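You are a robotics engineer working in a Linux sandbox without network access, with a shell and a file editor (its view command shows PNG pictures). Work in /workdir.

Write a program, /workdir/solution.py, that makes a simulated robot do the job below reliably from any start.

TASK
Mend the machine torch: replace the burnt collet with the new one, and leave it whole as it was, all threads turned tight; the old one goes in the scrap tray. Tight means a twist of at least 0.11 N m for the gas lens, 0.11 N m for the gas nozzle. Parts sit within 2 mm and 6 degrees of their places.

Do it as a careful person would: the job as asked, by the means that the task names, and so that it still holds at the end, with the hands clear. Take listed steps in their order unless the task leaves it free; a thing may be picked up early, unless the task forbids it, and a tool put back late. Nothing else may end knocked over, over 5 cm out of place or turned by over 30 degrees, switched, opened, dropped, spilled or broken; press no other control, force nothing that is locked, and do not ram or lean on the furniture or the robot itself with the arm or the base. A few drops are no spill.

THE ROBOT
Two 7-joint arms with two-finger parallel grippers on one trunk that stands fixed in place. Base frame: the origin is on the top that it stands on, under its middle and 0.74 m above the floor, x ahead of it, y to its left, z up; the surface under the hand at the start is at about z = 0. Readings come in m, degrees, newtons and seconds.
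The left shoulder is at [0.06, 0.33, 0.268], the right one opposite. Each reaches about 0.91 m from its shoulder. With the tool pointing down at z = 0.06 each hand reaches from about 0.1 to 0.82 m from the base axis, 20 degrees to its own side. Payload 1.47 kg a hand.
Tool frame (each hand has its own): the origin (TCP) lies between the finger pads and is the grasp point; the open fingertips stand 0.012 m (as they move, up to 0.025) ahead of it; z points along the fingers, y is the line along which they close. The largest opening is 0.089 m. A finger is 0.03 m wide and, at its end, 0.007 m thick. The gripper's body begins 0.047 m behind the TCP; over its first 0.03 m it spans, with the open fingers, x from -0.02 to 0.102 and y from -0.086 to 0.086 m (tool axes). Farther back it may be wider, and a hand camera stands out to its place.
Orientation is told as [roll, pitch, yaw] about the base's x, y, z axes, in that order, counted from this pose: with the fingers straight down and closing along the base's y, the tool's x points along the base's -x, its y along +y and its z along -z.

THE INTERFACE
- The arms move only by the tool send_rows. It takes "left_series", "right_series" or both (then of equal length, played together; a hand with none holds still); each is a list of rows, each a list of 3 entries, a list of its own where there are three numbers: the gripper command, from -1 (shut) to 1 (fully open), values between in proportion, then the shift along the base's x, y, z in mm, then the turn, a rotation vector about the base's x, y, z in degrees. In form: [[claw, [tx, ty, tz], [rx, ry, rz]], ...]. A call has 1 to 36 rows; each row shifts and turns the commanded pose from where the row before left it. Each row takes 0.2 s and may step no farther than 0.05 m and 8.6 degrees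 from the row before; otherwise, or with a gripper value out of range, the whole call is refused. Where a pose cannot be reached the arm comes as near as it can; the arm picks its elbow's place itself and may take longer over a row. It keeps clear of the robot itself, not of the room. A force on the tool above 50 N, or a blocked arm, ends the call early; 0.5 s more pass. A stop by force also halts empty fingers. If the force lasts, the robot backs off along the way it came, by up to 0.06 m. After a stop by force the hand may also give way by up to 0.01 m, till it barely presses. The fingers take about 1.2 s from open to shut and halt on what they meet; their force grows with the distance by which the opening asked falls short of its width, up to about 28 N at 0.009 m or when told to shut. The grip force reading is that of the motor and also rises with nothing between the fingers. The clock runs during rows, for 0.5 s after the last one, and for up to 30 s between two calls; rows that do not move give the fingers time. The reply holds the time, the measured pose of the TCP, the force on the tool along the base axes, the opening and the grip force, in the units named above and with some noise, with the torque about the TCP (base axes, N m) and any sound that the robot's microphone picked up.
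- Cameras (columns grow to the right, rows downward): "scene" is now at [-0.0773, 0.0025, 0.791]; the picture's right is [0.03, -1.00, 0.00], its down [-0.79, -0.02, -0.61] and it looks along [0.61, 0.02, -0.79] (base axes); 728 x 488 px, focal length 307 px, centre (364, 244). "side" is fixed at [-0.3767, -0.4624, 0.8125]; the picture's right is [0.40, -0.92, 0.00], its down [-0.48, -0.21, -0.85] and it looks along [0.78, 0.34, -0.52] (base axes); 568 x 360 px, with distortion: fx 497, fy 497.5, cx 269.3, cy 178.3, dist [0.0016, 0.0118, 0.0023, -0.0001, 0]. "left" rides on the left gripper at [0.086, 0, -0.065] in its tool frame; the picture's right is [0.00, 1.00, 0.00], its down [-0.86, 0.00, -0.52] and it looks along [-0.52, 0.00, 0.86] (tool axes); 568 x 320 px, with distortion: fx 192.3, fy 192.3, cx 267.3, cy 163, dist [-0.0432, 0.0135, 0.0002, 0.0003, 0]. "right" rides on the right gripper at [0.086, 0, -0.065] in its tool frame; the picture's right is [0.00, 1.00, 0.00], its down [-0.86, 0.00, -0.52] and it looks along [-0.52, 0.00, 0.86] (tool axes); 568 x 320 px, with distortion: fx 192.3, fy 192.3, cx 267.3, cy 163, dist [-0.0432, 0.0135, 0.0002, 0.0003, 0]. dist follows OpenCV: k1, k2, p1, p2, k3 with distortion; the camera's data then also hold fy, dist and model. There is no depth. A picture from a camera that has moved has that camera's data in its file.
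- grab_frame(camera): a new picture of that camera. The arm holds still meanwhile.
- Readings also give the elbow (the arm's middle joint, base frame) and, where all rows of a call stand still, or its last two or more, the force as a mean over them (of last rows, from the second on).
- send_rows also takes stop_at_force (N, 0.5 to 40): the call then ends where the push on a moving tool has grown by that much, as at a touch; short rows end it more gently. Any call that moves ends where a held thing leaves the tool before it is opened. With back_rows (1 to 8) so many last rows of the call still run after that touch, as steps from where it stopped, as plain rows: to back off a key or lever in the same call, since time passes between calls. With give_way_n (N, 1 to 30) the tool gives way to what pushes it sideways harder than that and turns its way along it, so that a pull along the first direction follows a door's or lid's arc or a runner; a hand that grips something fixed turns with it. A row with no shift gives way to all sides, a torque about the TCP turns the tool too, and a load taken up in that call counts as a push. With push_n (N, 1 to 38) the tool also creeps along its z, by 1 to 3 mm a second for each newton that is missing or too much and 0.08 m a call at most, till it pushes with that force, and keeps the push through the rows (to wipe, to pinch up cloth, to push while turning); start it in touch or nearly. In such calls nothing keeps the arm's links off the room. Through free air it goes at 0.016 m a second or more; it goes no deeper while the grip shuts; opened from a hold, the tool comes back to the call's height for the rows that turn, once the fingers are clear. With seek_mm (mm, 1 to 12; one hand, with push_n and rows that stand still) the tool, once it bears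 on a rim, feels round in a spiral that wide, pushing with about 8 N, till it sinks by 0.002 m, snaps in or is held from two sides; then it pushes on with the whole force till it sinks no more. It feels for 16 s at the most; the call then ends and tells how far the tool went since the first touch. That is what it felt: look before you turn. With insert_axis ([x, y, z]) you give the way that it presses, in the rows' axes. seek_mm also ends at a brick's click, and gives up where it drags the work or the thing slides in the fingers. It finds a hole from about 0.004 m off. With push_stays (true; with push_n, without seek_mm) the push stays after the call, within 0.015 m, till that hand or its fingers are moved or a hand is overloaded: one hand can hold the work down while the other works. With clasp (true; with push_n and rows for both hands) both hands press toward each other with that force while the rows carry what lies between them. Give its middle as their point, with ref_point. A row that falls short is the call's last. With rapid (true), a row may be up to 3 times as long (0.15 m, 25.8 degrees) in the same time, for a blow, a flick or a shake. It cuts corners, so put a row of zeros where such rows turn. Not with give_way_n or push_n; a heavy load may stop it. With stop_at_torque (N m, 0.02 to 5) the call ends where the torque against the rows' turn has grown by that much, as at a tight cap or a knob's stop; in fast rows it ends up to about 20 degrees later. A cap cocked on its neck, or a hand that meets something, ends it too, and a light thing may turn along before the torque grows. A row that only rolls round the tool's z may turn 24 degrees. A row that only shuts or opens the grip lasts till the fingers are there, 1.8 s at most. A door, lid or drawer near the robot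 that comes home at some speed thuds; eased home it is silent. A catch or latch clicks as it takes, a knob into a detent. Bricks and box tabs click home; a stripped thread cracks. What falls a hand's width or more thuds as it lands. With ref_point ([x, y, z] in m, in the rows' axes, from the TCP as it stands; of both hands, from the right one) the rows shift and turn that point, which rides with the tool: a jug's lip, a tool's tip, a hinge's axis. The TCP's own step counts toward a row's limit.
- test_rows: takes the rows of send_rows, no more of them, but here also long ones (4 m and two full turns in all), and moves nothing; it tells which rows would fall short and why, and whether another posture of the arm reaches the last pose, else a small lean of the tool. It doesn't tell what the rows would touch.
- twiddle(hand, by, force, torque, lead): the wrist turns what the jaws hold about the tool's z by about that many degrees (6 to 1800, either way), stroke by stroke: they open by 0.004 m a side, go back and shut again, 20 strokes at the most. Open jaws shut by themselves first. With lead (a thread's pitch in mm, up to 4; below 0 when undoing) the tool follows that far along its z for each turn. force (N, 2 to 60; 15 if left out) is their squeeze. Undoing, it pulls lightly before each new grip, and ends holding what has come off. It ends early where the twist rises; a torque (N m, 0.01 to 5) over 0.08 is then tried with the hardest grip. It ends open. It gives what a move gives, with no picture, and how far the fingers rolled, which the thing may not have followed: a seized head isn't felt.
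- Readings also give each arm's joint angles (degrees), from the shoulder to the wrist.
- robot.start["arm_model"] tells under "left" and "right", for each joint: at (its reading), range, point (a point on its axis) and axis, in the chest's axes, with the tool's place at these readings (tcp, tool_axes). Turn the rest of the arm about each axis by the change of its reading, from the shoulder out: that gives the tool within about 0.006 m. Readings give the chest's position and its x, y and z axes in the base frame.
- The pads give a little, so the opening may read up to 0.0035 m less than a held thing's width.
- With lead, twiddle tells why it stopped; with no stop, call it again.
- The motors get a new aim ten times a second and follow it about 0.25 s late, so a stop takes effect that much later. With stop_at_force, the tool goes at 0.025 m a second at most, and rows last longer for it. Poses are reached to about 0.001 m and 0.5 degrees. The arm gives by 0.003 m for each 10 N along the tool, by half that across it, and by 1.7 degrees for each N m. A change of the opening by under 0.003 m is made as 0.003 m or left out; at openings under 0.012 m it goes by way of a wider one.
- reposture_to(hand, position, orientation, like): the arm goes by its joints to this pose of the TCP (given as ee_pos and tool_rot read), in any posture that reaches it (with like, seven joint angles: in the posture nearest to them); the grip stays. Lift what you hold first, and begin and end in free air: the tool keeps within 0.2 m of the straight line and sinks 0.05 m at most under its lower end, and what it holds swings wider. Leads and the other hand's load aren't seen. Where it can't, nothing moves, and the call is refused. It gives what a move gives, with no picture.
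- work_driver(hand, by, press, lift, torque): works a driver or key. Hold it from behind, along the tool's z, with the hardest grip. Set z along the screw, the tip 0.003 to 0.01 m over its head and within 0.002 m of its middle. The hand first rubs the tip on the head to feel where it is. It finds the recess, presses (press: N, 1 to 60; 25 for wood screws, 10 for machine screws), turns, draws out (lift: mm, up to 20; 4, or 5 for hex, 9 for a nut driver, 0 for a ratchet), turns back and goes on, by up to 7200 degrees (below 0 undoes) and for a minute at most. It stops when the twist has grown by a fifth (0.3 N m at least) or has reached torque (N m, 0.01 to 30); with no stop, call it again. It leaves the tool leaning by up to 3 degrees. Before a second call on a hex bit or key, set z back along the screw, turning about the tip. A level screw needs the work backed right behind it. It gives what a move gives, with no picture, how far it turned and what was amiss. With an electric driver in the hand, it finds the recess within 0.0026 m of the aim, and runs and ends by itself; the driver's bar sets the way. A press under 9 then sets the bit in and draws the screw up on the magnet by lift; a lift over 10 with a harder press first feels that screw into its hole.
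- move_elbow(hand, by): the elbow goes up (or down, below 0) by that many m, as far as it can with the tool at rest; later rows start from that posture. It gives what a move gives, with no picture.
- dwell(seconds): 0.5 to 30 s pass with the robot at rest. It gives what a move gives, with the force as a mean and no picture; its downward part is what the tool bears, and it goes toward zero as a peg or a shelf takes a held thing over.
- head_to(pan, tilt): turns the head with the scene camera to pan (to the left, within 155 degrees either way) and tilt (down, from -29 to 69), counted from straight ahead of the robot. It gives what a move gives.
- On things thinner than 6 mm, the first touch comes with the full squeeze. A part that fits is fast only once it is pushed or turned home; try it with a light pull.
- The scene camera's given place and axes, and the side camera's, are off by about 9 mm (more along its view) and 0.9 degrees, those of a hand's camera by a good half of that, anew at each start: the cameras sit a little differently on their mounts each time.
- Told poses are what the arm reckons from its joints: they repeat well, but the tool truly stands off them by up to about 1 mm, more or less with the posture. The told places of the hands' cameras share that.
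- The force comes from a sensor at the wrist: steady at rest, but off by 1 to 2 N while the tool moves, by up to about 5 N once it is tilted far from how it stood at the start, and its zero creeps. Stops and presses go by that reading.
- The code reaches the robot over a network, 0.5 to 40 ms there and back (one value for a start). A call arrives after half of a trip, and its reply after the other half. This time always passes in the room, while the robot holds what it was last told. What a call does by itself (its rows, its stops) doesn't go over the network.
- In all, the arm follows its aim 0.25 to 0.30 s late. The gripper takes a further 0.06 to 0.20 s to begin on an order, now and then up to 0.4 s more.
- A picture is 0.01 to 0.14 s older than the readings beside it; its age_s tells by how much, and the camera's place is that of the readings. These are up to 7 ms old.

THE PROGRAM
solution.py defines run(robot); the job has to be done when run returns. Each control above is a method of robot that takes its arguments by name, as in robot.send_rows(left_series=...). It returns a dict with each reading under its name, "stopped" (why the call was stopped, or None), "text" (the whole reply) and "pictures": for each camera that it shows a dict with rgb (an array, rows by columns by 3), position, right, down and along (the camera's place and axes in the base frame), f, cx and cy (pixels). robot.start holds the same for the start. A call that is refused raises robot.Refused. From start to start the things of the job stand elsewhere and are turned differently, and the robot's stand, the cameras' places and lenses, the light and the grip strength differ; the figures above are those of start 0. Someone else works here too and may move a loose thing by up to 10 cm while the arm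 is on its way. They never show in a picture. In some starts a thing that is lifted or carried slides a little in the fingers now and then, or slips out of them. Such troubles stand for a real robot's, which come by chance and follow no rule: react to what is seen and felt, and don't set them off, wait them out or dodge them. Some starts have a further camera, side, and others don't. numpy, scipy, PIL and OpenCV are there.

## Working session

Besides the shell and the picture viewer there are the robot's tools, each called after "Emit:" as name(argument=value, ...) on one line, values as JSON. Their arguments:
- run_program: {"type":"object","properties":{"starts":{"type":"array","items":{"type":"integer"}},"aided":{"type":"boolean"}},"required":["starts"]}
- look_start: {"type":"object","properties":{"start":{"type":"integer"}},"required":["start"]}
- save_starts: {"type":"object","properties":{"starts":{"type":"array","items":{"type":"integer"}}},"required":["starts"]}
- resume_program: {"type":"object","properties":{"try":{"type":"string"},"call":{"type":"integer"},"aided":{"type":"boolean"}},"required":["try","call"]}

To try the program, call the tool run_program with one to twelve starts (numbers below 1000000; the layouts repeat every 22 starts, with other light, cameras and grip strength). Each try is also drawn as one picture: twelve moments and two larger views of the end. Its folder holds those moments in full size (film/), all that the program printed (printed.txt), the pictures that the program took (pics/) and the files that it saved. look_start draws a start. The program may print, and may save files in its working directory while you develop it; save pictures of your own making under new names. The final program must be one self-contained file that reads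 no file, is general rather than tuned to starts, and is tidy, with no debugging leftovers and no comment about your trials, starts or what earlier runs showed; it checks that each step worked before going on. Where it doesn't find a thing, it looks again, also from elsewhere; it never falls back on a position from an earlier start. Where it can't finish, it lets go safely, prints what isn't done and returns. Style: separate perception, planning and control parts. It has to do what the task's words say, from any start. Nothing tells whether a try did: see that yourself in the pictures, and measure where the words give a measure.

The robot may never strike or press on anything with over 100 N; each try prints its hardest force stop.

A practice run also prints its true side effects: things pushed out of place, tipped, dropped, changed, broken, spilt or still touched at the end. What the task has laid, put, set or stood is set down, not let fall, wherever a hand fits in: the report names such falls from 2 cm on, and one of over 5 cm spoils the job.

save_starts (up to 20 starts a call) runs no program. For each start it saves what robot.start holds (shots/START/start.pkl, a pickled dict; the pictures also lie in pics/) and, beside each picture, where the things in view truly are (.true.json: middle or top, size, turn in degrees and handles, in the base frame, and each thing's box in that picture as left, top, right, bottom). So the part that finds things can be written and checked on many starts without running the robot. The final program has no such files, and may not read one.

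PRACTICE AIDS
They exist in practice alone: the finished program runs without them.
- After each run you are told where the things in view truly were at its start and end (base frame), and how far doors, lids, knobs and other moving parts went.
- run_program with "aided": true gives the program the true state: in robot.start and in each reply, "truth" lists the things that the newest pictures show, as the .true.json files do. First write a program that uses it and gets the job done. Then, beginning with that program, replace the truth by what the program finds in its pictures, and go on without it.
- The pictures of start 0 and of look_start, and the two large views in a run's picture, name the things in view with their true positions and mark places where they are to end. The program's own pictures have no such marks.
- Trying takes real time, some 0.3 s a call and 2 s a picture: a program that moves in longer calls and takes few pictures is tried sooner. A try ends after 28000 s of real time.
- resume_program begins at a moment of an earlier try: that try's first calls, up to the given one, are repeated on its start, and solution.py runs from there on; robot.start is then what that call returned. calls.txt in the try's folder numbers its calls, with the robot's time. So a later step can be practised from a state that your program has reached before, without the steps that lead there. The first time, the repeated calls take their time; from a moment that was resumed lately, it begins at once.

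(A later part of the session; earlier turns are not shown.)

Emit:
run_program(starts=[235,236,237,229,225,239,226,223,231,233,240,234], aided=true)

```text
start 235: the program ran to its end; ended at 600 s after 389 calls; force stops 0; side effects: none; picture: runs/018_start235/film.png
truly, at the start (base frame, m): new collet middle [0.678, -0.006, 0.016], turned 92.0 degrees; wire guide middle [0.566, 0.075, 0.12], turned 180.0 degrees; gas nozzle middle [0.6, 0.075, 0.118], turned 180.0 degrees; scrap top [0.788, -0.028, 0.004], turned -170.0 degrees
truly, at the end (base frame, m): insulator ring middle [0.6, 0.075, 0.088], turned 180.0 degrees; new collet middle [0.6, 0.075, 0.102], turned 126.0 degrees; pointed tungsten electrode middle [0.6, 0.075, 0.118], turned 179.0 degrees; wire guide middle [0.566, 0.075, 0.12], turned -180.0 degrees; gas lens middle [0.6, 0.075, 0.112], turned -165.0 degrees; gas nozzle middle [0.6, 0.075, 0.118], turned -169.0 degrees; scrap top [0.788, -0.028, 0.004], turned -170.0 degrees
e gas nozzle on.
      l transfer/pick/open 1 t 573.9 p [0.6003, 0.0762, 0.1811] r [0.0, 0.3, -124.0] F [-0.1, 0.1, 0.0] Tz 0.0 w 0.0559 j [62, 36, -50, 87, 28, 69, 63] 
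      l pick/travel/follow 18 t 578.0 p [0.5998, 0.1946, 0.1062] r [0.0, 0.0, 165.3] F [-0.2, -0.3, 0.3] Tz 0.0 w 0.0559 j [48, 30, -39, 104, 23, 53, -16] 
   v060 locate wire guide ([0.614, 0.191, 0.035], 165.0, 0, [0.0, 0.07])
      l pick/move/follow 2 t 579.0 p [0.6018, 0.1932, 0.1006] r [0.0, 0.1, 165.3] F [0.1, 0.0, 0.1] Tz 0.0 w 0.0559 j [47, 30, -38, 104, 23, 52, -16] 
      l pick/feel/follow 15 t 582.5 p [0.6015, 0.1934, 0.0347] r [0.0, 0.0, 165.3] F [0.2, 0.0, 0.0] Tz 0.0 w 0.0559 j [45, 37, -35, 105, 29, 45, -19] 
      l transfer/pick/shut_on 1 t 583.9 p [0.6015, 0.1934, 0.0346] r [0.1, 0.1, 165.3] F [0.4, -0.1, 0.2] Tz 0.0 w 0.036 j [45, 37, -35, 105, 29, 45, -20] 
   v061 held wire guide off(mm,tool) [ 0.2 -0.  -0.1] tilt 0 yaw 165.0 z [0.0, 0.07]
      l pick/feel/follow 5 t 585.5 p [0.6016, 0.1939, 0.0498] r [0.0, 0.0, 165.3] F [-0.1, -0.7, -0.4] Tz 0.01 w 0.036 j [46, 36, -36, 105, 28, 47, -19] 
      l put/travel/follow 15 t 589.0 p [0.5532, 0.0741, 0.1475] r [0.0, 0.1, -179.5] F [0.0, 0.1, -0.3] Tz 0.0 w 0.036 j [63, 26, -41, 103, 20, 58, 14] 
   v062 held wire guide off(mm,tool) [ 0.   0.1 -0.2] tilt 0 yaw -180.0 z [0.113, 0.183]
      l insert/move/follow 2 t 590.0 p [0.5539, 0.0742, 0.1408] r [-0.1, 0.1, -179.5] F [0.1, 0.2, -0.7] Tz 0.01 w 0.036 j [62, 27, -40, 103, 20, 57, 14] 
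      l insert/feel/follow 8 t 592.0 p [0.5535, 0.0743, 0.1198] r [0.0, 0.0, -179.5] F [-0.9, 0.2, 1.1] Tz -0.01 w 0.036 j [61, 28, -39, 104, 21, 54, 13] stopped in row 7 (left hand): the force on the tool changed by as much as was asked; the commanded pose now lies on the row's line, as far along as the tool got
   short [ 0.0002 -0.0007  0.0001]
   v063 held wire guide off(mm,tool) [-0.2 -0.7  0.1] tilt 0 yaw -180.0 z [0.085, 0.155]
      l transfer/put/open 1 t 593.2 p [0.5535, 0.0743, 0.1197] r [0.0, 0.0, -179.5] F [-0.2, -0.4, 0.3] Tz 0.0 w 0.0556 j [61, 28, -39, 104, 21, 54, 13] 
      l put/move/follow 4 t 594.5 p [0.5532, 0.0745, 0.1916] r [0.0, 0.1, -179.5] F [-0.1, -0.1, 0.0] Tz 0.01 w 0.0556 j [62, 22, -41, 99, 16, 63, 16] 
   v064 locate wire guide ([0.566, 0.075, 0.12], -180.0, 0, [0.085, 0.155])
Done: fit the wire guide.
      l mend/travel/follow 23 t 599.7 p [0.1984, 0.6286, 0.4179] r [0.0, -0.4, 155.5] F [0.0, -0.4, 0.3] Tz 0.0 w 0.0556 j [39, -65, -40, 104, -46, 125, -34]

start 236: the program ran to its end; ended at 210 s after 116 calls; force stops 0; side effects: wj lens is still touched; picture: runs/018_start236/film.png
truly, at the start (base frame, m): insulator ring middle [0.65, -0.025, 0.088], turned 0.0 degrees; new collet middle [0.78, 0.123, 0.016], turned 26.0 degrees; wire guide middle [0.684, -0.025, 0.12], turned 0.0 degrees; gas nozzle middle [0.65, -0.025, 0.118], turned 0.0 degrees; scrap top [0.459, 0.073, 0.004], turned 171.0 degrees; slotted block middle [0.45, -0.175, 0.014], turned 9.0 degrees; spares holder middle [0.46, -0.02, 0.015], turned 0.0 degrees; scrap tray middle [0.459, 0.073, 0.013], turned 171.0 degrees; leaflet middle [0.693, 0.283, 0.133], turned 9.0 degrees
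truly, at the end (base frame, m): new collet middle [0.78, 0.123, 0.016], turned 26.0 degrees; wire guide middle [0.64, -0.148, 0.035], turned 15.0 degrees; gas lens middle [0.569, 0.075, 0.033], turned -39.0 degrees; gas nozzle middle [0.55, -0.146, 0.027], turned 7.0 degrees; scrap top [0.459, 0.073, 0.004], turned 171.0 degrees; scrap tray middle [0.459, 0.073, 0.013], turned 171.0 degrees; spares holder middle [0.46, -0.02, 0.015], turned 0.0 degrees; leaflet middle [0.693, 0.283, 0.133], turned 9.0 degrees; slotted block middle [0.45, -0.175, 0.014], turned 9.0 degrees
4 p [0.6486, -0.0237, 0.1347] r [0.1, 0.3, -42.4] F [-0.8, 3.2, -1.4] Tz -0.01 w 0.0216 j [2, 51, 43, 67, -33, 73, -94] 
      r unscrew/rewind/open 1 t 180.6 p [0.6492, -0.0256, 0.1347] r [-0.1, 0.1, -42.5] F [-0.1, 0.2, 0.0] Tz -0.01 w 0.0359 j [2, 51, 42, 67, -33, 73, -94] 
      r unscrew/rewind/roll 11 t 183.3 p [0.6493, -0.0254, 0.1344] r [0.3, 0.1, 97.1] F [-0.2, 0.0, -0.1] Tz -0.01 w 0.0359 j [23, 44, 6, 67, -4, 68, 112] 
      r rewind/move/follow 2 t 184.3 p [0.6494, -0.0255, 0.1346] r [0.3, 0.1, 97.2] F [-0.1, -0.1, -0.1] Tz -0.02 w 0.0359 j [23, 44, 6, 67, -4, 68, 112] 
      r unscrew/rewind/shut_on 1 t 185.7 p [0.6496, -0.0255, 0.1346] r [0.2, 0.1, 97.2] F [1.1, 0.1, -0.3] Tz 0.0 w 0.0224 j [23, 44, 6, 67, -4, 68, 112] 
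      r pick/unscrew/roll 16 t 189.5 p [0.6485, -0.0239, 0.1358] r [0.2, 0.2, -42.5] F [0.1, 3.3, -0.4] Tz -0.02 w 0.0224 j [1, 52, 44, 67, -35, 73, -93] 
      r unscrew/rewind/open 1 t 190.7 p [0.6495, -0.0258, 0.1369] r [0.2, 0.2, -43.0] F [0.0, 0.0, -0.4] Tz -0.01 w 0.0365 j [1, 52, 44, 67, -34, 73, -93] 
      r unscrew/rewind/roll 11 t 193.4 p [0.6497, -0.0254, 0.137] r [0.1, -0.3, 97.3] F [0.0, 0.0, -0.3] Tz -0.01 w 0.0365 j [23, 44, 6, 68, -4, 67, 112] 
      r rewind/move/follow 2 t 194.4 p [0.6497, -0.0254, 0.1368] r [0.1, -0.3, 97.4] F [0.1, 0.0, -0.1] Tz -0.02 w 0.0365 j [23, 44, 6, 68, -4, 67, 112] 
      r unscrew/rewind/shut_on 1 t 195.8 p [0.6496, -0.0254, 0.1369] r [0.2, -0.3, 97.4] F [-0.4, 0.0, 0.1] Tz -0.02 w 0.0224 j [23, 44, 6, 68, -4, 67, 112] 
      r pick/unscrew/roll 16 t 199.5 p [0.649, -0.0245, 0.1375] r [0.2, 0.2, -42.3] F [-1.1, 2.4, 0.0] Tz -0.02 w 0.0224 j [1, 52, 44, 66, -34, 73, -94] 
      r unscrew/feel/follow 4 t 200.9 p [0.6493, -0.0257, 0.143] r [0.2, 0.0, -42.7] F [0.0, -0.1, -0.7] Tz 0.0 w 0.0224 j [1, 51, 44, 66, -34, 74, -93] 
   v021 held gas lens off(mm,tool) [-3.1  0.1  3.3] tilt 0 yaw 113.0 z [0.109, 0.135]
      r pick/feel/follow 11 t 203.7 p [0.6492, -0.0256, 0.1913] r [0.2, 0.0, -42.6] F [-0.1, 0.0, -1.0] Tz -0.01 w 0.0224 j [3, 49, 44, 61, -32, 80, -95] 
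      r put/travel/follow 29 t 210.2 p [0.5689, 0.0746, 0.0538] r [-0.1, -0.2, 165.3] F [0.0, 0.0, -0.8] Tz -0.01 w 0.0224 j [24, 48, 20, 77, -17, 57, 62] 
Trying again, since the arm has fallen short.
Stopped, since holding. Not done: unscrew the gas lens; pull the electrode out; put the burnt collet in the scrap tray; fit the new collet; fit the electrode; screw the gas lens on; screw the gas nozzle on; fit the wire guide.

start 237: the program ran to its end; ended at 220 s after 118 calls; force stops 0; side effects: wj lens is still touched; picture: runs/018_start237/film.png
truly, at the start (base frame, m): insulator ring middle [0.513, 0.265, 0.088], turned 45.0 degrees; new collet middle [0.441, 0.057, 0.016], turned 124.0 degrees; wire guide middle [0.537, 0.289, 0.12], turned 45.0 degrees; gas nozzle middle [0.513, 0.265, 0.118], turned 45.0 degrees; scrap top [0.298, 0.193, 0.004], turned 33.0 degrees; leaflet middle [0.463, 0.548, 0.133], turned 35.0 degrees; scrap tray middle [0.298, 0.193, 0.013], turned 33.0 degrees; spares holder middle [0.375, 0.134, 0.015], turned 45.0 degrees; slotted block middle [0.477, 0.017, 0.014], turned 54.0 degrees
truly, at the end (base frame, m): insulator ring middle [0.513, 0.265, 0.088], turned 45.0 degrees; new collet middle [0.441, 0.057, 0.016], turned 124.0 degrees; pointed tungsten electrode middle [0.513, 0.265, 0.118], turned 45.0 degrees; wire guide middle [0.584, 0.183, 0.035], turned -15.0 degrees; gas lens middle [0.539, 0.098, 0.033], turned -9.0 degrees; gas nozzle middle [0.68, 0.265, 0.027], turned -57.0 degrees; scrap top [0.298, 0.193, 0.004], turned 33.0 degrees; slotted block middle [0.477, 0.017, 0.014], turned 54.0 degrees; spares holder middle [0.375, 0.134, 0.015], turned 45.0 degrees; scrap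 tray middle [0.298, 0.193, 0.013], turned 33.0 degrees; leaflet middle [0.463, 0.548, 0.133], turned 35.0 degrees
, 47, -109] 
      l pick/unscrew/roll 16 t 187.8 p [0.5119, 0.2653, 0.135] r [0.1, 0.0, -78.1] F [4.9, -2.0, -1.2] Tz -0.03 w 0.0216 j [7, 4, 1, 128, 0, 47, 110] 
      l unscrew/rewind/open 1 t 189.4 p [0.5119, 0.2652, 0.135] r [0.1, 0.0, -78.0] F [0.2, -0.3, -0.5] Tz 0.0 w 0.036 j [7, 4, 1, 128, 0, 47, 110] 
      l unscrew/rewind/roll 11 t 192.2 p [0.5109, 0.2657, 0.1355] r [0.2, -0.1, 61.6] F [0.0, -0.3, 0.0] Tz 0.0 w 0.036 j [-1, 4, 9, 128, -1, 47, -109] 
      l rewind/move/follow 2 t 193.2 p [0.5109, 0.2656, 0.1351] r [0.2, -0.1, 61.7] F [0.1, -0.2, -0.2] Tz 0.0 w 0.036 j [-1, 4, 9, 128, -1, 47, -109] 
      l unscrew/rewind/shut_on 1 t 194.6 p [0.5117, 0.2654, 0.1356] r [0.0, -0.2, 61.7] F [2.9, -1.5, -0.3] Tz 0.0 w 0.0224 j [-1, 4, 9, 128, -1, 47, -109] 
      l pick/unscrew/roll 16 t 198.4 p [0.5118, 0.2652, 0.1363] r [0.3, 0.0, -78.0] F [4.4, -1.8, -0.6] Tz -0.01 w 0.0224 j [7, 4, 1, 128, 0, 47, 110] 
      l unscrew/rewind/open 1 t 200.0 p [0.5119, 0.2652, 0.1362] r [0.2, 0.1, -78.0] F [0.2, -0.3, -0.5] Tz 0.0 w 0.0365 j [7, 4, 1, 128, 0, 47, 110] 
      l unscrew/rewind/roll 11 t 202.8 p [0.5107, 0.2659, 0.1365] r [0.0, 0.2, 61.6] F [0.1, -0.2, -0.4] Tz 0.0 w 0.0365 j [0, 4, 9, 128, 0, 47, -109] 
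      l rewind/move/follow 2 t 203.8 p [0.5107, 0.2658, 0.1366] r [0.0, 0.2, 61.7] F [0.3, -0.2, -0.2] Tz 0.0 w 0.0365 j [0, 4, 9, 128, 0, 47, -109] 
      l unscrew/rewind/shut_on 1 t 205.2 p [0.5116, 0.2655, 0.1368] r [-0.2, 0.1, 61.7] F [2.6, -1.4, -0.3] Tz 0.0 w 0.0224 j [0, 4, 9, 127, 0, 47, -109] 
      l pick/unscrew/roll 16 t 209.1 p [0.5113, 0.2657, 0.1381] r [-0.1, 0.0, -78.1] F [0.9, -0.5, -1.1] Tz 0.0 w 0.0224 j [7, 4, 1, 127, 0, 48, 110] 
      l unscrew/feel/follow 4 t 210.5 p [0.511, 0.2659, 0.1431] r [-0.1, 0.0, -78.1] F [0.3, -0.3, -0.7] Tz 0.0 w 0.0224 j [7, 3, 1, 127, 0, 48, 109] 
   v019 held gas lens off(mm,tool) [-3.1  0.9  3.4] tilt 1 yaw 166.0 z [0.109, 0.136]
      l pick/feel/follow 11 t 213.3 p [0.5107, 0.2662, 0.1909] r [-0.1, 0.0, -78.1] F [0.0, -0.3, -1.0] Tz 0.0 w 0.0224 j [7, 0, 1, 123, 0, 56, 109] 
      l put/travel/follow 32 t 220.4 p [0.5382, 0.0978, 0.054] r [0.1, -0.2, 106.0] F [0.0, -0.4, -0.8] Tz 0.0 w 0.0224 j [12, 26, 13, 113, -9, 41, -41] 
Trying again, since the arm has fallen short.
Stopped, since holding. Not done: unscrew the gas lens; pull the electrode out; put the burnt collet in the scrap tray; fit the new collet; fit the electrode; screw the gas lens on; screw the gas nozzle on; fit the wire guide.

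start 229: the program ran to its end; ended at 194 s after 106 calls; force stops 0; side effects: wj nozzle is still touched; picture: runs/018_start229/film.png
truly, at the start (base frame, m): insulator ring middle [0.407, -0.371, 0.088], turned -45.0 degrees; new collet middle [0.396, -0.262, 0.016], turned 32.0 degrees; wire guide middle [0.43, -0.395, 0.12], turned -45.0 degrees; gas nozzle middle [0.407, -0.371, 0.118], turned -45.0 degrees; scrap top [0.346, -0.134, 0.004], turned -45.0 degrees; spares holder middle [0.276, -0.233, 0.015], turned -45.0 degrees; slotted block middle [0.159, -0.336, 0.014], turned -36.0 degrees; scrap tray middle [0.346, -0.134, 0.013], turned -45.0 degrees; leaflet middle [0.684, -0.272, 0.133], turned -53.0 degrees
truly, at the end (base frame, m): insulator ring middle [0.407, -0.371, 0.088], turned -45.0 degrees; new collet middle [0.396, -0.262, 0.016], turned 32.0 degrees; pointed tungsten electrode middle [0.407, -0.371, 0.118], turned -45.0 degrees; wire guide middle [0.309, -0.448, 0.035], turned -30.0 degrees; gas nozzle middle [0.406, -0.371, 0.123], turned 31.0 degrees; scrap top [0.346, -0.134, 0.004], turned -45.0 degrees; spares holder middle [0.276, -0.233, 0.015], turned -45.0 degrees; scrap tray middle [0.346, -0.134, 0.013], turned -45.0 degrees; slotted block middle [0.159, -0.336, 0.014], turned -36.0 degrees; leaflet middle [0.684, -0.272, 0.133], turned -53.0 degrees

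      r pick/unscrew/roll 16 t 174.2 p [0.4069, -0.3719, 0.1308] r [0.3, -0.5, -76.3] F [6.7, -5.8, -1.6] Tz -0.01 w 0.0347 j [9, -15, -16, 150, -6, 44, -105] 
      r unscrew/feel/follow 4 t 175.4 p [0.4068, -0.3719, 0.1327] r [0.3, -0.3, -76.3] F [4.3, -2.7, -0.5] Tz 0.0 w 0.0347 j [9, -15, -16, 149, -6, 45, -105] stopped in row 3 (right hand): the force on the tool changed by as much as was asked; the commanded pose now lies on the row's line, as far along as the tool got
      r unscrew/rewind/open 1 t 177.4 p [0.4071, -0.3721, 0.1317] r [0.3, -0.3, -76.2] F [0.3, 0.0, 0.1] Tz 0.0 w 0.0499 j [9, -15, -16, 149, -6, 45, -105] 
      r unscrew/rewind/roll 11 t 180.1 p [0.4056, -0.3699, 0.1324] r [0.1, -0.2, 62.5] F [0.5, -0.1, 0.0] Tz 0.01 w 0.0499 j [-19, -15, 12, 149, 5, 45, 107] 
      r rewind/move/follow 2 t 181.1 p [0.4052, -0.3699, 0.1314] r [0.1, -0.2, 62.7] F [0.6, 0.1, -0.1] Tz 0.0 w 0.0499 j [-19, -15, 12, 149, 5, 45, 106] 
      r unscrew/rewind/shut_on 1 t 182.2 p [0.4069, -0.3701, 0.1326] r [-0.2, -0.2, 62.6] F [2.5, -1.2, 0.6] Tz 0.01 w 0.0361 j [-19, -15, 12, 149, 4, 45, 106] 
      r pick/unscrew/roll 16 t 186.0 p [0.4068, -0.3717, 0.1326] r [0.5, -0.3, -76.6] F [7.0, -5.4, -1.7] Tz 0.0 w 0.0361 j [9, -16, -16, 150, -6, 45, -105] 
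      r unscrew/feel/follow 4 t 187.4 p [0.4049, -0.37, 0.1361] r [0.1, 0.1, -76.5] F [1.3, -0.9, 0.5] Tz 0.01 w 0.0361 j [9, -16, -16, 149, -6, 46, -105] stopped in row 4 (right hand): the force on the tool changed by as much as was asked; the commanded pose now lies on the row's line, as far along as the tool got
      r unscrew/rewind/open 1 t 188.5 p [0.4049, -0.37, 0.136] r [0.1, 0.1, -76.6] F [0.2, -0.2, -0.1] Tz -0.01 w 0.0499 j [9, -16, -16, 149, -6, 46, -105] 
      r unscrew/rewind/roll 11 t 191.3 p [0.4049, -0.3697, 0.1356] r [0.3, -0.1, 63.3] F [0.2, -0.1, 0.1] Tz 0.0 w 0.0499 j [-19, -16, 12, 149, 5, 46, 106] 
      r rewind/move/follow 2 t 192.2 p [0.4049, -0.3704, 0.131] r [0.3, -0.1, 63.4] F [0.4, 0.3, 0.0] Tz 0.0 w 0.0499 j [-19, -15, 12, 149, 4, 45, 106] 
      r unscrew/rewind/shut_on 1 t 193.6 p [0.4066, -0.371, 0.1322] r [-0.2, -0.1, 63.3] F [3.8, -2.4, 0.0] Tz 0.0 w 0.0361 j [-19, -15, 12, 149, 4, 45, 106] 
Stopped, since the gas nozzle does not come off its thread. Not done: unscrew the gas nozzle; unscrew the gas lens; pull the electrode out; put the burnt collet in the scrap tray; fit the new collet; fit the electrode; screw the gas lens on; screw the gas nozzle on; fit the wire guide.

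start 225: the program ran to its end; ended at 123 s after 69 calls; force stops 0; side effects: wj nozzle is still touched; picture: runs/018_start225/film.png
truly, at the start (base frame, m): insulator ring middle [0.225, -0.1, 0.088], turned -90.0 degrees; new collet middle [0.104, -0.02, 0.016], turned -130.0 degrees; wire guide middle [0.225, -0.134, 0.12], turned -90.0 degrees; gas lens middle [0.225, -0.1, 0.112], turned -90.0 degrees; gas nozzle middle [0.225, -0.1, 0.118], turned -90.0 degrees; scrap top [0.35, 0.11, 0.004], turned -90.0 degrees; scrap tray middle [0.35, 0.11, 0.013], turned -90.0 degrees; leaflet middle [0.538, -0.236, 0.133], turned -93.0 degrees; spares holder middle [0.23, 0.09, 0.015], turned -90.0 degrees
truly, at the end (base frame, m): insulator ring middle [0.225, -0.1, 0.088], turned -90.0 degrees; new collet middle [0.104, -0.02, 0.016], turned -130.0 degrees; wire guide middle [0.354, -0.09, 0.035], turned -135.0 degrees; gas lens middle [0.225, -0.1, 0.112], turned -90.0 degrees; gas nozzle middle [0.346, -0.217, 0.047], turned -83.0 degrees; scrap top [0.35, 0.11, 0.004], turned -90.0 degrees; leaflet middle [0.538, -0.236, 0.133], turned -93.0 degrees; spares holder middle [0.23, 0.09, 0.015], turned -90.0 degrees; scrap tray middle [0.35, 0.11, 0.013], turned -90.0 degrees; slotted block middle [0.075, 0.1, 0.014], turned -81.0 degrees
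2 w 0.036 j [22, -35, 33, 160, 23, 51, -128] 
      r unscrew/rewind/open 1 t 94.7 p [0.2251, -0.0995, 0.1315] r [0.2, 0.0, -15.6] F [0.0, -0.2, -0.1] Tz -0.01 w 0.05 j [22, -34, 33, 160, 23, 51, -128] 
      r unscrew/rewind/roll 11 t 97.4 p [0.2245, -0.0992, 0.1314] r [0.1, 0.1, 124.5] F [0.1, 0.2, -0.1] Tz -0.01 w 0.05 j [-13, -66, 63, 156, 57, 78, 63] 
      r rewind/move/follow 2 t 98.3 p [0.2244, -0.0991, 0.1315] r [0.1, 0.1, 124.6] F [0.0, -0.1, 0.2] Tz -0.01 w 0.05 j [-13, -66, 63, 156, 57, 78, 63] 
      r unscrew/rewind/shut_on 1 t 99.7 p [0.2243, -0.0993, 0.1315] r [0.2, 0.1, 124.2] F [-0.8, -0.7, 0.3] Tz -0.02 w 0.0354 j [-13, -66, 63, 156, 57, 78, 64] 
      r pick/unscrew/roll 16 t 103.4 p [0.2259, -0.1007, 0.1322] r [0.1, -0.2, -15.2] F [1.7, -3.3, -1.1] Tz -0.02 w 0.0354 j [22, -35, 33, 160, 23, 52, -129] 
      r unscrew/rewind/open 1 t 104.6 p [0.2251, -0.0993, 0.1331] r [0.0, -0.2, -15.2] F [0.0, -0.2, -0.3] Tz -0.01 w 0.0503 j [22, -35, 33, 160, 23, 52, -128] 
      r unscrew/rewind/roll 11 t 107.3 p [0.2248, -0.099, 0.1335] r [0.1, 0.0, 124.2] F [-0.2, 0.0, 0.2] Tz -0.01 w 0.0503 j [-13, -67, 63, 155, 57, 79, 63] 
      r rewind/move/follow 2 t 108.2 p [0.2247, -0.0991, 0.1334] r [0.1, -0.1, 124.4] F [-0.1, -0.2, -0.1] Tz -0.01 w 0.0503 j [-13, -67, 63, 155, 57, 79, 63] 
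      r unscrew/rewind/shut_on 1 t 109.6 p [0.2242, -0.0994, 0.1335] r [0.3, -0.1, 124.4] F [-2.1, -1.3, 0.8] Tz -0.01 w 0.0357 j [-13, -66, 63, 155, 57, 79, 63] 
      r pick/unscrew/roll 16 t 113.3 p [0.2256, -0.1001, 0.1342] r [-0.1, -0.3, -15.1] F [1.4, -3.5, -0.6] Tz -0.01 w 0.0357 j [23, -35, 32, 160, 22, 52, -128] 
      r unscrew/feel/follow 4 t 114.7 p [0.2245, -0.0992, 0.1394] r [0.1, -0.1, -15.4] F [-0.2, -0.1, -0.7] Tz -0.01 w 0.0357 j [22, -36, 33, 159, 23, 53, -128] 
   v014 held gas nozzle off(mm,tool) [1.7 1.  3.1] tilt 1 yaw 37.0 z [0.101, 0.156]
      r pick/feel/follow 13 t 117.8 p [0.2246, -0.0993, 0.1965] r [0.1, -0.1, -15.4] F [-0.2, -0.2, -0.8] Tz -0.01 w 0.0357 j [22, -41, 28, 153, 20, 65, -128] 
      r put/travel/follow 24 t 123.3 p [0.3446, -0.2175, 0.0582] r [0.3, -0.2, -135.2] F [-0.2, -0.1, -0.5] Tz 0.0 w 0.0357 j [-27, -17, 54, 160, 26, 32, -41] 
Trying again, since the arm has fallen short.
Stopped, since holding. Not done: unscrew the gas nozzle; unscrew the gas lens; pull the electrode out; put the burnt collet in the scrap tray; fit the new collet; fit the electrode; screw the gas lens on; screw the gas nozzle on; fit the wire guide.

start 239: the program ran to its end; ended at 208 s after 114 calls; force stops 0; side effects: wj lens is still touched; picture: runs/018_start239/film.png
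truly, at the start (base frame, m): insulator ring middle [0.225, -0.1, 0.088], turned -90.0 degrees; new collet middle [0.351, 0.199, 0.016], turned -153.0 degrees; pointed tungsten electrode middle [0.225, -0.1, 0.118], turned -90.0 degrees; wire guide middle [0.225, -0.134, 0.12], turned -90.0 degrees; gas nozzle middle [0.225, -0.1, 0.118], turned -90.0 degrees; scrap top [0.35, 0.11, 0.004], turned -90.0 degrees; leaflet middle [0.538, -0.045, 0.133], turned -96.0 degrees; scrap tray middle [0.35, 0.11, 0.013], turned -90.0 degrees; spares holder middle [0.23, 0.09, 0.015], turned -90.0 degrees
truly, at the end (base frame, m): insulator ring middle [0.225, -0.1, 0.088], turned -90.0 degrees; new collet middle [0.351, 0.199, 0.016], turned -153.0 degrees; wire guide middle [0.355, -0.091, 0.035], turned -135.0 degrees; gas lens middle [0.365, -0.017, 0.033], turned -43.0 degrees; gas nozzle middle [0.346, -0.219, 0.027], turned -101.0 degrees; burnt collet middle [0.225, -0.1, 0.102], turned -90.0 degrees; scrap top [0.35, 0.11, 0.004], turned -90.0 degrees; scrap tray middle [0.35, 0.11, 0.013], turned -90.0 degrees; leaflet middle [0.538, -0.045, 0.133], turned -96.0 degrees; spares holder middle [0.23, 0.09, 0.015], turned -90.0 degrees; slotted block middle [0.075, 0.1, 0.014], turned -81.0 degrees
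 -15.3] F [-0.7, -3.2, -1.4] Tz -0.03 w 0.0225 j [32, -31, 22, 160, 15, 50, -122] 
      r unscrew/rewind/open 1 t 179.5 p [0.2263, -0.0989, 0.1343] r [-0.2, 0.0, -15.3] F [0.0, -0.5, 0.0] Tz -0.01 w 0.0363 j [32, -31, 22, 160, 15, 50, -122] 
      r unscrew/rewind/roll 11 t 182.3 p [0.2262, -0.098, 0.1347] r [0.1, 0.4, 124.3] F [0.1, -0.2, -0.2] Tz -0.01 w 0.0363 j [-7, -56, 60, 156, 49, 70, 70] 
      r rewind/move/follow 2 t 183.3 p [0.226, -0.0981, 0.1347] r [0.1, 0.3, 124.4] F [0.2, -0.2, -0.3] Tz -0.01 w 0.0363 j [-7, -56, 59, 156, 49, 69, 69] 
      r unscrew/rewind/shut_on 1 t 184.7 p [0.2247, -0.0991, 0.134] r [0.3, 0.1, 124.4] F [-3.0, -0.8, -0.5] Tz -0.03 w 0.0219 j [-7, -56, 59, 156, 49, 70, 69] 
      r pick/unscrew/roll 16 t 188.5 p [0.226, -0.0997, 0.1351] r [-0.1, -0.1, -15.9] F [2.9, -3.5, -1.5] Tz -0.03 w 0.0219 j [33, -32, 22, 160, 14, 50, -121] 
      r unscrew/rewind/open 1 t 190.1 p [0.2261, -0.0997, 0.1351] r [-0.1, -0.1, -15.9] F [0.2, -0.7, 0.0] Tz -0.01 w 0.0363 j [33, -32, 22, 160, 14, 50, -121] 
      r unscrew/rewind/roll 11 t 192.9 p [0.2262, -0.0985, 0.136] r [0.0, 0.2, 124.5] F [0.5, -0.2, -0.4] Tz 0.0 w 0.0363 j [-7, -56, 59, 156, 49, 70, 69] 
      r rewind/move/follow 2 t 193.9 p [0.2262, -0.0983, 0.136] r [0.0, 0.1, 124.6] F [0.4, -0.3, -0.4] Tz 0.01 w 0.0363 j [-7, -56, 59, 156, 49, 70, 69] 
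      r unscrew/rewind/shut_on 1 t 195.3 p [0.2251, -0.0996, 0.1354] r [0.3, 0.1, 124.6] F [-3.7, -2.7, 0.9] Tz 0.01 w 0.0219 j [-6, -56, 59, 156, 49, 70, 69] 
      r pick/unscrew/roll 16 t 199.1 p [0.2259, -0.0994, 0.1369] r [-0.2, 0.1, -15.4] F [-1.1, -2.5, -0.3] Tz 0.0 w 0.0219 j [33, -32, 21, 160, 14, 51, -121] 
      r unscrew/feel/follow 4 t 200.5 p [0.2263, -0.0989, 0.1424] r [0.0, 0.0, -15.7] F [0.1, -0.3, -0.5] Tz -0.01 w 0.0219 j [33, -32, 21, 159, 14, 52, -121] 
   v020 held gas lens off(mm,tool) [ 2.  -0.2  2.1] tilt 0 yaw 32.0 z [0.11, 0.136]
      r pick/feel/follow 11 t 203.3 p [0.2262, -0.0988, 0.1908] r [0.0, 0.0, -15.7] F [0.3, -0.3, -0.9] Tz -0.01 w 0.0219 j [33, -37, 19, 154, 13, 62, -121] 
      r put/travel/follow 20 t 207.9 p [0.3658, -0.0165, 0.0528] r [0.3, 0.1, -90.6] F [0.4, -0.7, -0.2] Tz 0.0 w 0.0219 j [15, 13, 29, 135, -12, 33, -34] 
Trying again, since the arm has fallen short.
Stopped, since holding. Not done: unscrew the gas lens; pull the electrode out; put the burnt collet in the scrap tray; fit the new collet; fit the electrode; screw the gas lens on; screw the gas nozzle on; fit the wire guide.

start 226: the program ran to its end; ended at 508 s after 331 calls; force stops 0; side effects: none; picture: runs/018_start226/film.png
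truly, at the start (base frame, m): insulator ring middle [0.65, -0.025, 0.088], turned 0.0 degrees; new collet middle [0.603, 0.129, 0.016], turned 155.0 degrees; wire guide middle [0.684, -0.025, 0.12], turned 0.0 degrees; gas nozzle middle [0.65, -0.025, 0.118], turned 0.0 degrees; scrap top [0.477, 0.068, 0.004], turned -178.0 degrees; scrap tray middle [0.477, 0.068, 0.013], turned -178.0 degrees; spares holder middle [0.46, -0.02, 0.015], turned 0.0 degrees; slotted block middle [0.45, -0.175, 0.014], turned 9.0 degrees
truly, at the end (base frame, m): insulator ring middle [0.65, -0.025, 0.088], turned 0.0 degrees; new collet middle [0.65, -0.025, 0.102], turned 105.0 degrees; wire guide middle [0.684, -0.025, 0.12], turned 0.0 degrees; gas nozzle middle [0.65, -0.025, 0.118], turned -2.0 degrees; burnt collet middle [0.477, 0.069, 0.02], turned 18.0 degrees; scrap top [0.477, 0.068, 0.004], turned -178.0 degrees
 guide ([0.637, -0.148, 0.035], 15.0, 0, [0.0, 0.07])
      r pick/move/follow 2 t 483.7 p [0.6452, -0.146, 0.1013] r [-0.1, 9.9, -164.9] F [0.2, 0.2, 0.1] Tz 0.01 w 0.0562 j [4, 29, 15, 102, -11, 39, 10] 
      r pick/feel/follow 15 t 487.2 p [0.6461, -0.1463, 0.0347] r [-0.1, 9.9, -164.9] F [0.2, 0.1, -0.1] Tz 0.02 w 0.0562 j [5, 36, 12, 103, -14, 31, 11] 
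      r transfer/pick/shut_on 1 t 488.5 p [0.6456, -0.1463, 0.0346] r [-0.1, 9.9, -164.9] F [0.5, 0.4, 0.0] Tz 0.01 w 0.0359 j [5, 36, 12, 103, -14, 31, 11] 
   v056 held wire guide off(mm,tool) [ 0.5 -0.5 -0. ] tilt 0 yaw 15.0 z [0.0, 0.07]
      r pick/feel/follow 5 t 490.1 p [0.6454, -0.1459, 0.0508] r [-0.1, 9.9, -164.9] F [0.4, 0.2, -0.8] Tz 0.01 w 0.0359 j [5, 35, 13, 103, -13, 33, 11] 
      r put/travel/follow 16 t 493.8 p [0.6934, -0.0251, 0.1481] r [-0.1, 9.8, -179.5] F [0.4, 0.3, -0.8] Tz 0.0 w 0.0359 j [19, 45, 11, 67, -14, 59, 33] 
   v057 held wire guide off(mm,tool) [-0.2 -0.   0.4] tilt 0 yaw 0.0 z [0.113, 0.183]
      r insert/move/follow 2 t 494.7 p [0.6934, -0.025, 0.141] r [-0.1, 9.8, -179.5] F [0.3, 0.2, -0.9] Tz 0.0 w 0.0359 j [19, 45, 11, 67, -14, 58, 33] 
      r insert/feel/follow 8 t 496.0 p [0.6929, -0.0249, 0.133] r [-0.1, 9.7, -179.5] F [-0.4, 0.2, -0.4] Tz 0.0 w 0.0359 j [19, 46, 11, 68, -14, 57, 33] stopped in row 4 (right hand): the force on the tool changed by as much as was asked; the commanded pose now lies on the row's line, as far along as the tool got
      r put/insert/seek 2 t 499.1 p [0.6927, -0.0258, 0.1197] r [-0.2, 10.1, 180.0] F [-0.1, 0.1, 0.8] Tz 0.0 w 0.0359 j [20, 46, 10, 70, -14, 55, 34] the right tool went since the first touch: [-0.0006, -0.0007, -0.0134] | stopped in row 2 (right hand): it sank and bears again, or is held from two sides; the commanded pose is now the measured one
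   short [-0.0005 -0.0007 -0.    ]
   v058 held wire guide off(mm,tool) [ 0.4 -0.7  0.1] tilt 0 yaw 0.0 z [0.085, 0.155]
      r transfer/put/open 1 t 500.4 p [0.6926, -0.0258, 0.1197] r [-0.2, 10.1, 180.0] F [0.3, 0.3, 0.1] Tz 0.0 w 0.0555 j [20, 46, 10, 70, -14, 55, 34] 
      r put/move/follow 4 t 501.8 p [0.6926, -0.0251, 0.192] r [-0.3, 10.3, -180.0] F [0.0, 0.1, 0.4] Tz 0.0 w 0.0555 j [20, 43, 11, 64, -13, 64, 32] 
   v059 locate wire guide ([0.684, -0.025, 0.12], 0.0, 0, [0.085, 0.155])
Done: fit the wire guide.
      r mend/travel/follow 26 t 507.5 p [0.1988, -0.6279, 0.419] r [0.2, 0.2, -155.1] F [0.3, 0.3, 0.1] Tz 0.0 w 0.0555 j [-9, -35, -34, 109, -19, 100, -67]

start 223: the program ran to its end; ended at 129 s after 71 calls; force stops 0; side effects: wj nozzle is still touched; picture: runs/018_start223/film.png
truly, at the start (base frame, m): insulator ring middle [0.65, -0.025, 0.088], turned 0.0 degrees; new collet middle [0.608, 0.09, 0.016], turned -17.0 degrees; wire guide middle [0.684, -0.025, 0.12], turned 0.0 degrees; gas nozzle middle [0.65, -0.025, 0.118], turned 0.0 degrees; scrap top [0.44, 0.1, 0.004], turned 0.0 degrees; slotted block middle [0.45, -0.175, 0.014], turned 9.0 degrees; scrap tray middle [0.44, 0.1, 0.013], turned 0.0 degrees; spares holder middle [0.46, -0.02, 0.015], turned 0.0 degrees
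truly, at the end (base frame, m): insulator ring middle [0.65, -0.025, 0.088], turned 0.0 degrees; new collet middle [0.608, 0.09, 0.016], turned -17.0 degrees; wire guide middle [0.636, -0.148, 0.035], turned 15.0 degrees; gas lens middle [0.65, -0.025, 0.112], turned 0.0 degrees; gas nozzle middle [0.549, -0.144, 0.05], turned 7.0 degrees; scrap top [0.44, 0.1, 0.004], turned 0.0 degrees; slotted block middle [0.45, -0.175, 0.014], turned 9.0 degrees; spares holder middle [0.46, -0.02, 0.015], turned 0.0 degrees; scrap tray middle [0.44, 0.1, 0.013], turned 0.0 degrees
ind/move/follow 2 t 102.6 p [0.6492, -0.0244, 0.1321] r [0.0, 0.2, 97.5] F [0.1, -0.4, 0.1] Tz 0.0 w 0.0499 j [22, 44, 8, 68, -6, 67, 113] 
      r unscrew/rewind/shut_on 1 t 104.0 p [0.6499, -0.0244, 0.1322] r [-0.1, 0.2, 97.5] F [2.4, 1.1, 0.1] Tz -0.01 w 0.0351 j [22, 44, 8, 68, -6, 67, 113] 
      r pick/unscrew/roll 16 t 107.7 p [0.6503, -0.0251, 0.133] r [0.0, 0.0, -42.6] F [2.3, -0.6, -0.4] Tz 0.0 w 0.0351 j [1, 53, 45, 66, -36, 74, -93] 
      r unscrew/rewind/open 1 t 108.8 p [0.6485, -0.0245, 0.1333] r [0.1, 0.0, -42.5] F [-0.3, 0.0, 0.0] Tz -0.01 w 0.0505 j [1, 52, 45, 67, -36, 73, -93] 
      r unscrew/rewind/roll 11 t 111.6 p [0.6486, -0.0246, 0.1336] r [-0.1, -0.2, 96.9] F [-0.1, -0.4, -0.1] Tz -0.01 w 0.0505 j [21, 44, 9, 69, -6, 67, 113] 
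      r rewind/move/follow 2 t 112.5 p [0.6487, -0.0248, 0.1335] r [-0.1, -0.2, 97.0] F [-0.1, -0.1, 0.0] Tz 0.0 w 0.0505 j [21, 44, 9, 69, -6, 67, 113] 
      r unscrew/rewind/shut_on 1 t 113.8 p [0.6502, -0.0247, 0.1335] r [-0.2, -0.2, 97.0] F [2.6, 0.5, -0.1] Tz -0.01 w 0.0357 j [21, 44, 9, 68, -6, 67, 113] 
      r pick/unscrew/roll 16 t 117.7 p [0.6496, -0.0249, 0.1348] r [0.3, 0.0, -42.3] F [3.8, 0.0, -1.2] Tz 0.0 w 0.0357 j [0, 53, 46, 67, -37, 73, -93] 
      r unscrew/feel/follow 4 t 119.0 p [0.6489, -0.0244, 0.1397] r [0.0, 0.2, -42.4] F [0.1, -0.2, -0.4] Tz 0.0 w 0.0357 j [0, 52, 46, 66, -36, 74, -93] 
   v014 held gas nozzle off(mm,tool) [-1.3 -0.4  2.8] tilt 0 yaw 129.0 z [0.101, 0.155]
      r pick/feel/follow 13 t 122.2 p [0.6489, -0.0245, 0.196] r [0.1, 0.1, -42.5] F [-0.1, -0.3, -1.0] Tz 0.0 w 0.0357 j [2, 50, 46, 59, -34, 82, -95] 
      r put/travel/follow 23 t 127.4 p [0.5479, -0.1444, 0.0579] r [0.1, -0.1, -149.8] F [0.1, -0.2, -0.6] Tz 0.0 w 0.0357 j [-9, 27, 32, 115, -21, 42, 5] 
   v015 held gas nozzle off(mm,tool) [-0.8  0.5  3. ] tilt 0 yaw 22.0 z [0.019, 0.074]
   SLID [-0.0008  0.      0.003 ] {'name': 'gas nozzle', 'centre': [0.548, -0.145, 0.046], 'size': [0.036, 0.036, 0.054], 'yaw': 22.0, 'tilt': 0, 'foot_top_z': [0.019, 0.074]}
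      r put/travel/follow 7 t 129.4 p [0.549, -0.1445, 0.0617] r [0.0, -0.1, -164.9] F [0.0, -0.2, -0.8] Tz -0.01 w 0.0357 j [-7, 26, 29, 115, -19, 43, 18] 
Trying again, since the arm has fallen short.
Stopped, since holding. Not done: unscrew the gas nozzle; unscrew the gas lens; pull the electrode out; put the burnt collet in the scrap tray; fit the new collet; fit the electrode; screw the gas lens on; screw the gas nozzle on; fit the wire guide.

start 231: the program ran to its end; ended at 614 s after 418 calls; force stops 0; side effects: none; picture: runs/018_start231/film.png
truly, at the start (base frame, m): insulator ring middle [0.6, -0.025, 0.088], turned 0.0 degrees; new collet middle [0.668, 0.058, 0.016], turned -57.0 degrees; wire guide middle [0.634, -0.025, 0.12], turned 0.0 degrees; gas nozzle middle [0.6, -0.025, 0.118], turned 0.0 degrees; scrap top [0.39, 0.1, 0.004], turned 0.0 degrees; scrap tray middle [0.39, 0.1, 0.013], turned 0.0 degrees; spares holder middle [0.41, -0.02, 0.015], turned 0.0 degrees; slotted block middle [0.4, -0.175, 0.014], turned 9.0 degrees; leaflet middle [0.625, 0.31, 0.133], turned 7.0 degrees
truly, at the end (base frame, m): insulator ring middle [0.6, -0.025, 0.088], turned 0.0 degrees; new collet middle [0.6, -0.025, 0.102], turned 5.0 degrees; wire guide middle [0.634, -0.025, 0.12], turned 0.0 degrees; gas nozzle middle [0.6, -0.025, 0.118], turned -2.0 degrees; burnt collet middle [0.389, 0.1, 0.02], turned 33.0 degrees; scrap top [0.39, 0.1, 0.004], turned 0.0 degrees
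, [0.091, 0.145])
Done: screw the gas nozzle on.
      r transfer/pick/open 1 t 586.8 p [0.6005, -0.0259, 0.1848] r [0.2, 0.1, 96.6] F [0.7, 0.1, 0.4] Tz 0.0 w 0.0556 j [26, 31, 3, 80, -1, 68, 113] 
      r pick/travel/follow 22 t 591.9 p [0.5993, -0.1448, 0.1059] r [0.3, -0.1, -165.1] F [1.1, 0.3, 0.5] Tz 0.01 w 0.0556 j [7, 27, 13, 101, -7, 51, 9] 
   v055 locate wire guide ([0.588, -0.149, 0.035], 15.0, 0, [0.0, 0.07])
      r pick/move/follow 2 t 592.9 p [0.6005, -0.1461, 0.1003] r [0.3, -0.1, -165.1] F [0.9, 0.1, 0.9] Tz 0.01 w 0.0556 j [7, 28, 12, 101, -8, 51, 9] 
      r pick/feel/follow 15 t 596.5 p [0.6, -0.1455, 0.0342] r [0.3, -0.1, -165.1] F [1.0, 0.2, 0.8] Tz 0.01 w 0.0556 j [8, 34, 11, 103, -9, 43, 10] 
      r transfer/pick/shut_on 1 t 597.8 p [0.6, -0.1456, 0.0342] r [0.3, -0.1, -165.1] F [0.8, 0.0, 0.9] Tz 0.01 w 0.036 j [8, 34, 11, 103, -9, 43, 10] 
   v056 held wire guide off(mm,tool) [ 0.3 -0.9 -0. ] tilt 0 yaw 15.0 z [0.0, 0.07]
      r pick/feel/follow 5 t 599.4 p [0.6005, -0.1458, 0.05] r [0.3, -0.1, -165.1] F [0.9, -0.1, -0.1] Tz 0.0 w 0.036 j [8, 32, 11, 103, -9, 44, 10] 
      r put/travel/follow 15 t 603.0 p [0.6464, -0.0253, 0.1474] r [0.2, -0.2, -180.0] F [0.9, 0.2, -0.3] Tz 0.01 w 0.036 j [20, 43, 11, 67, -8, 69, 31] 
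   v057 held wire guide off(mm,tool) [ 0.2 -0.4  0.2] tilt 0 yaw 0.0 z [0.113, 0.183]
      r insert/move/follow 2 t 604.1 p [0.6463, -0.0249, 0.141] r [0.2, -0.2, -179.9] F [0.5, 0.2, 0.0] Tz 0.0 w 0.036 j [20, 43, 11, 68, -8, 68, 31] 
      r insert/feel/follow 8 t 606.2 p [0.6465, -0.025, 0.1191] r [0.2, -0.2, -179.9] F [0.3, -0.2, 1.2] Tz 0.0 w 0.036 j [20, 45, 10, 70, -8, 65, 31] stopped in row 8 (right hand): the force on the tool changed by as much as was asked; the commanded pose now lies on the row's line, as far along as the tool got
   short [ 0.     -0.0001 -0.0001]
   v058 held wire guide off(mm,tool) [ 0.1 -0.1 -0.1] tilt 0 yaw 0.0 z [0.085, 0.155]
      r transfer/put/open 1 t 607.4 p [0.6465, -0.025, 0.119] r [0.2, -0.2, -180.0] F [0.6, 0.2, 0.7] Tz 0.0 w 0.0556 j [20, 45, 10, 70, -8, 65, 31] 
      r put/move/follow 4 t 608.8 p [0.6464, -0.0245, 0.1912] r [0.2, -0.2, -180.0] F [0.9, 0.3, 0.9] Tz 0.0 w 0.0556 j [21, 42, 11, 62, -7, 75, 31] 
   v059 locate wire guide ([0.634, -0.025, 0.12], 0.0, 0, [0.085, 0.155])
Done: fit the wire guide.
      r mend/travel/follow 25 t 614.4 p [0.1986, -0.6291, 0.4168] r [-0.1, 0.2, -155.0] F [1.0, 0.2, 0.6] Tz 0.01 w 0.0556 j [-6, -36, -36, 109, -20, 100, -66]

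start 233: the program ran to its end; ended at 130 s after 71 calls; force stops 0; side effects: wj nozzle is still touched; picture: runs/018_start233/film.png
truly, at the start (base frame, m): insulator ring middle [0.6, -0.025, 0.088], turned 0.0 degrees; new collet middle [0.587, -0.129, 0.016], turned -166.0 degrees; wire guide middle [0.634, -0.025, 0.12], turned 0.0 degrees; gas nozzle middle [0.6, -0.025, 0.118], turned 0.0 degrees; scrap top [0.39, 0.1, 0.004], turned 0.0 degrees; slotted block middle [0.4, -0.175, 0.014], turned 9.0 degrees; spares holder middle [0.41, -0.02, 0.015], turned 0.0 degrees; scrap tray middle [0.39, 0.1, 0.013], turned 0.0 degrees
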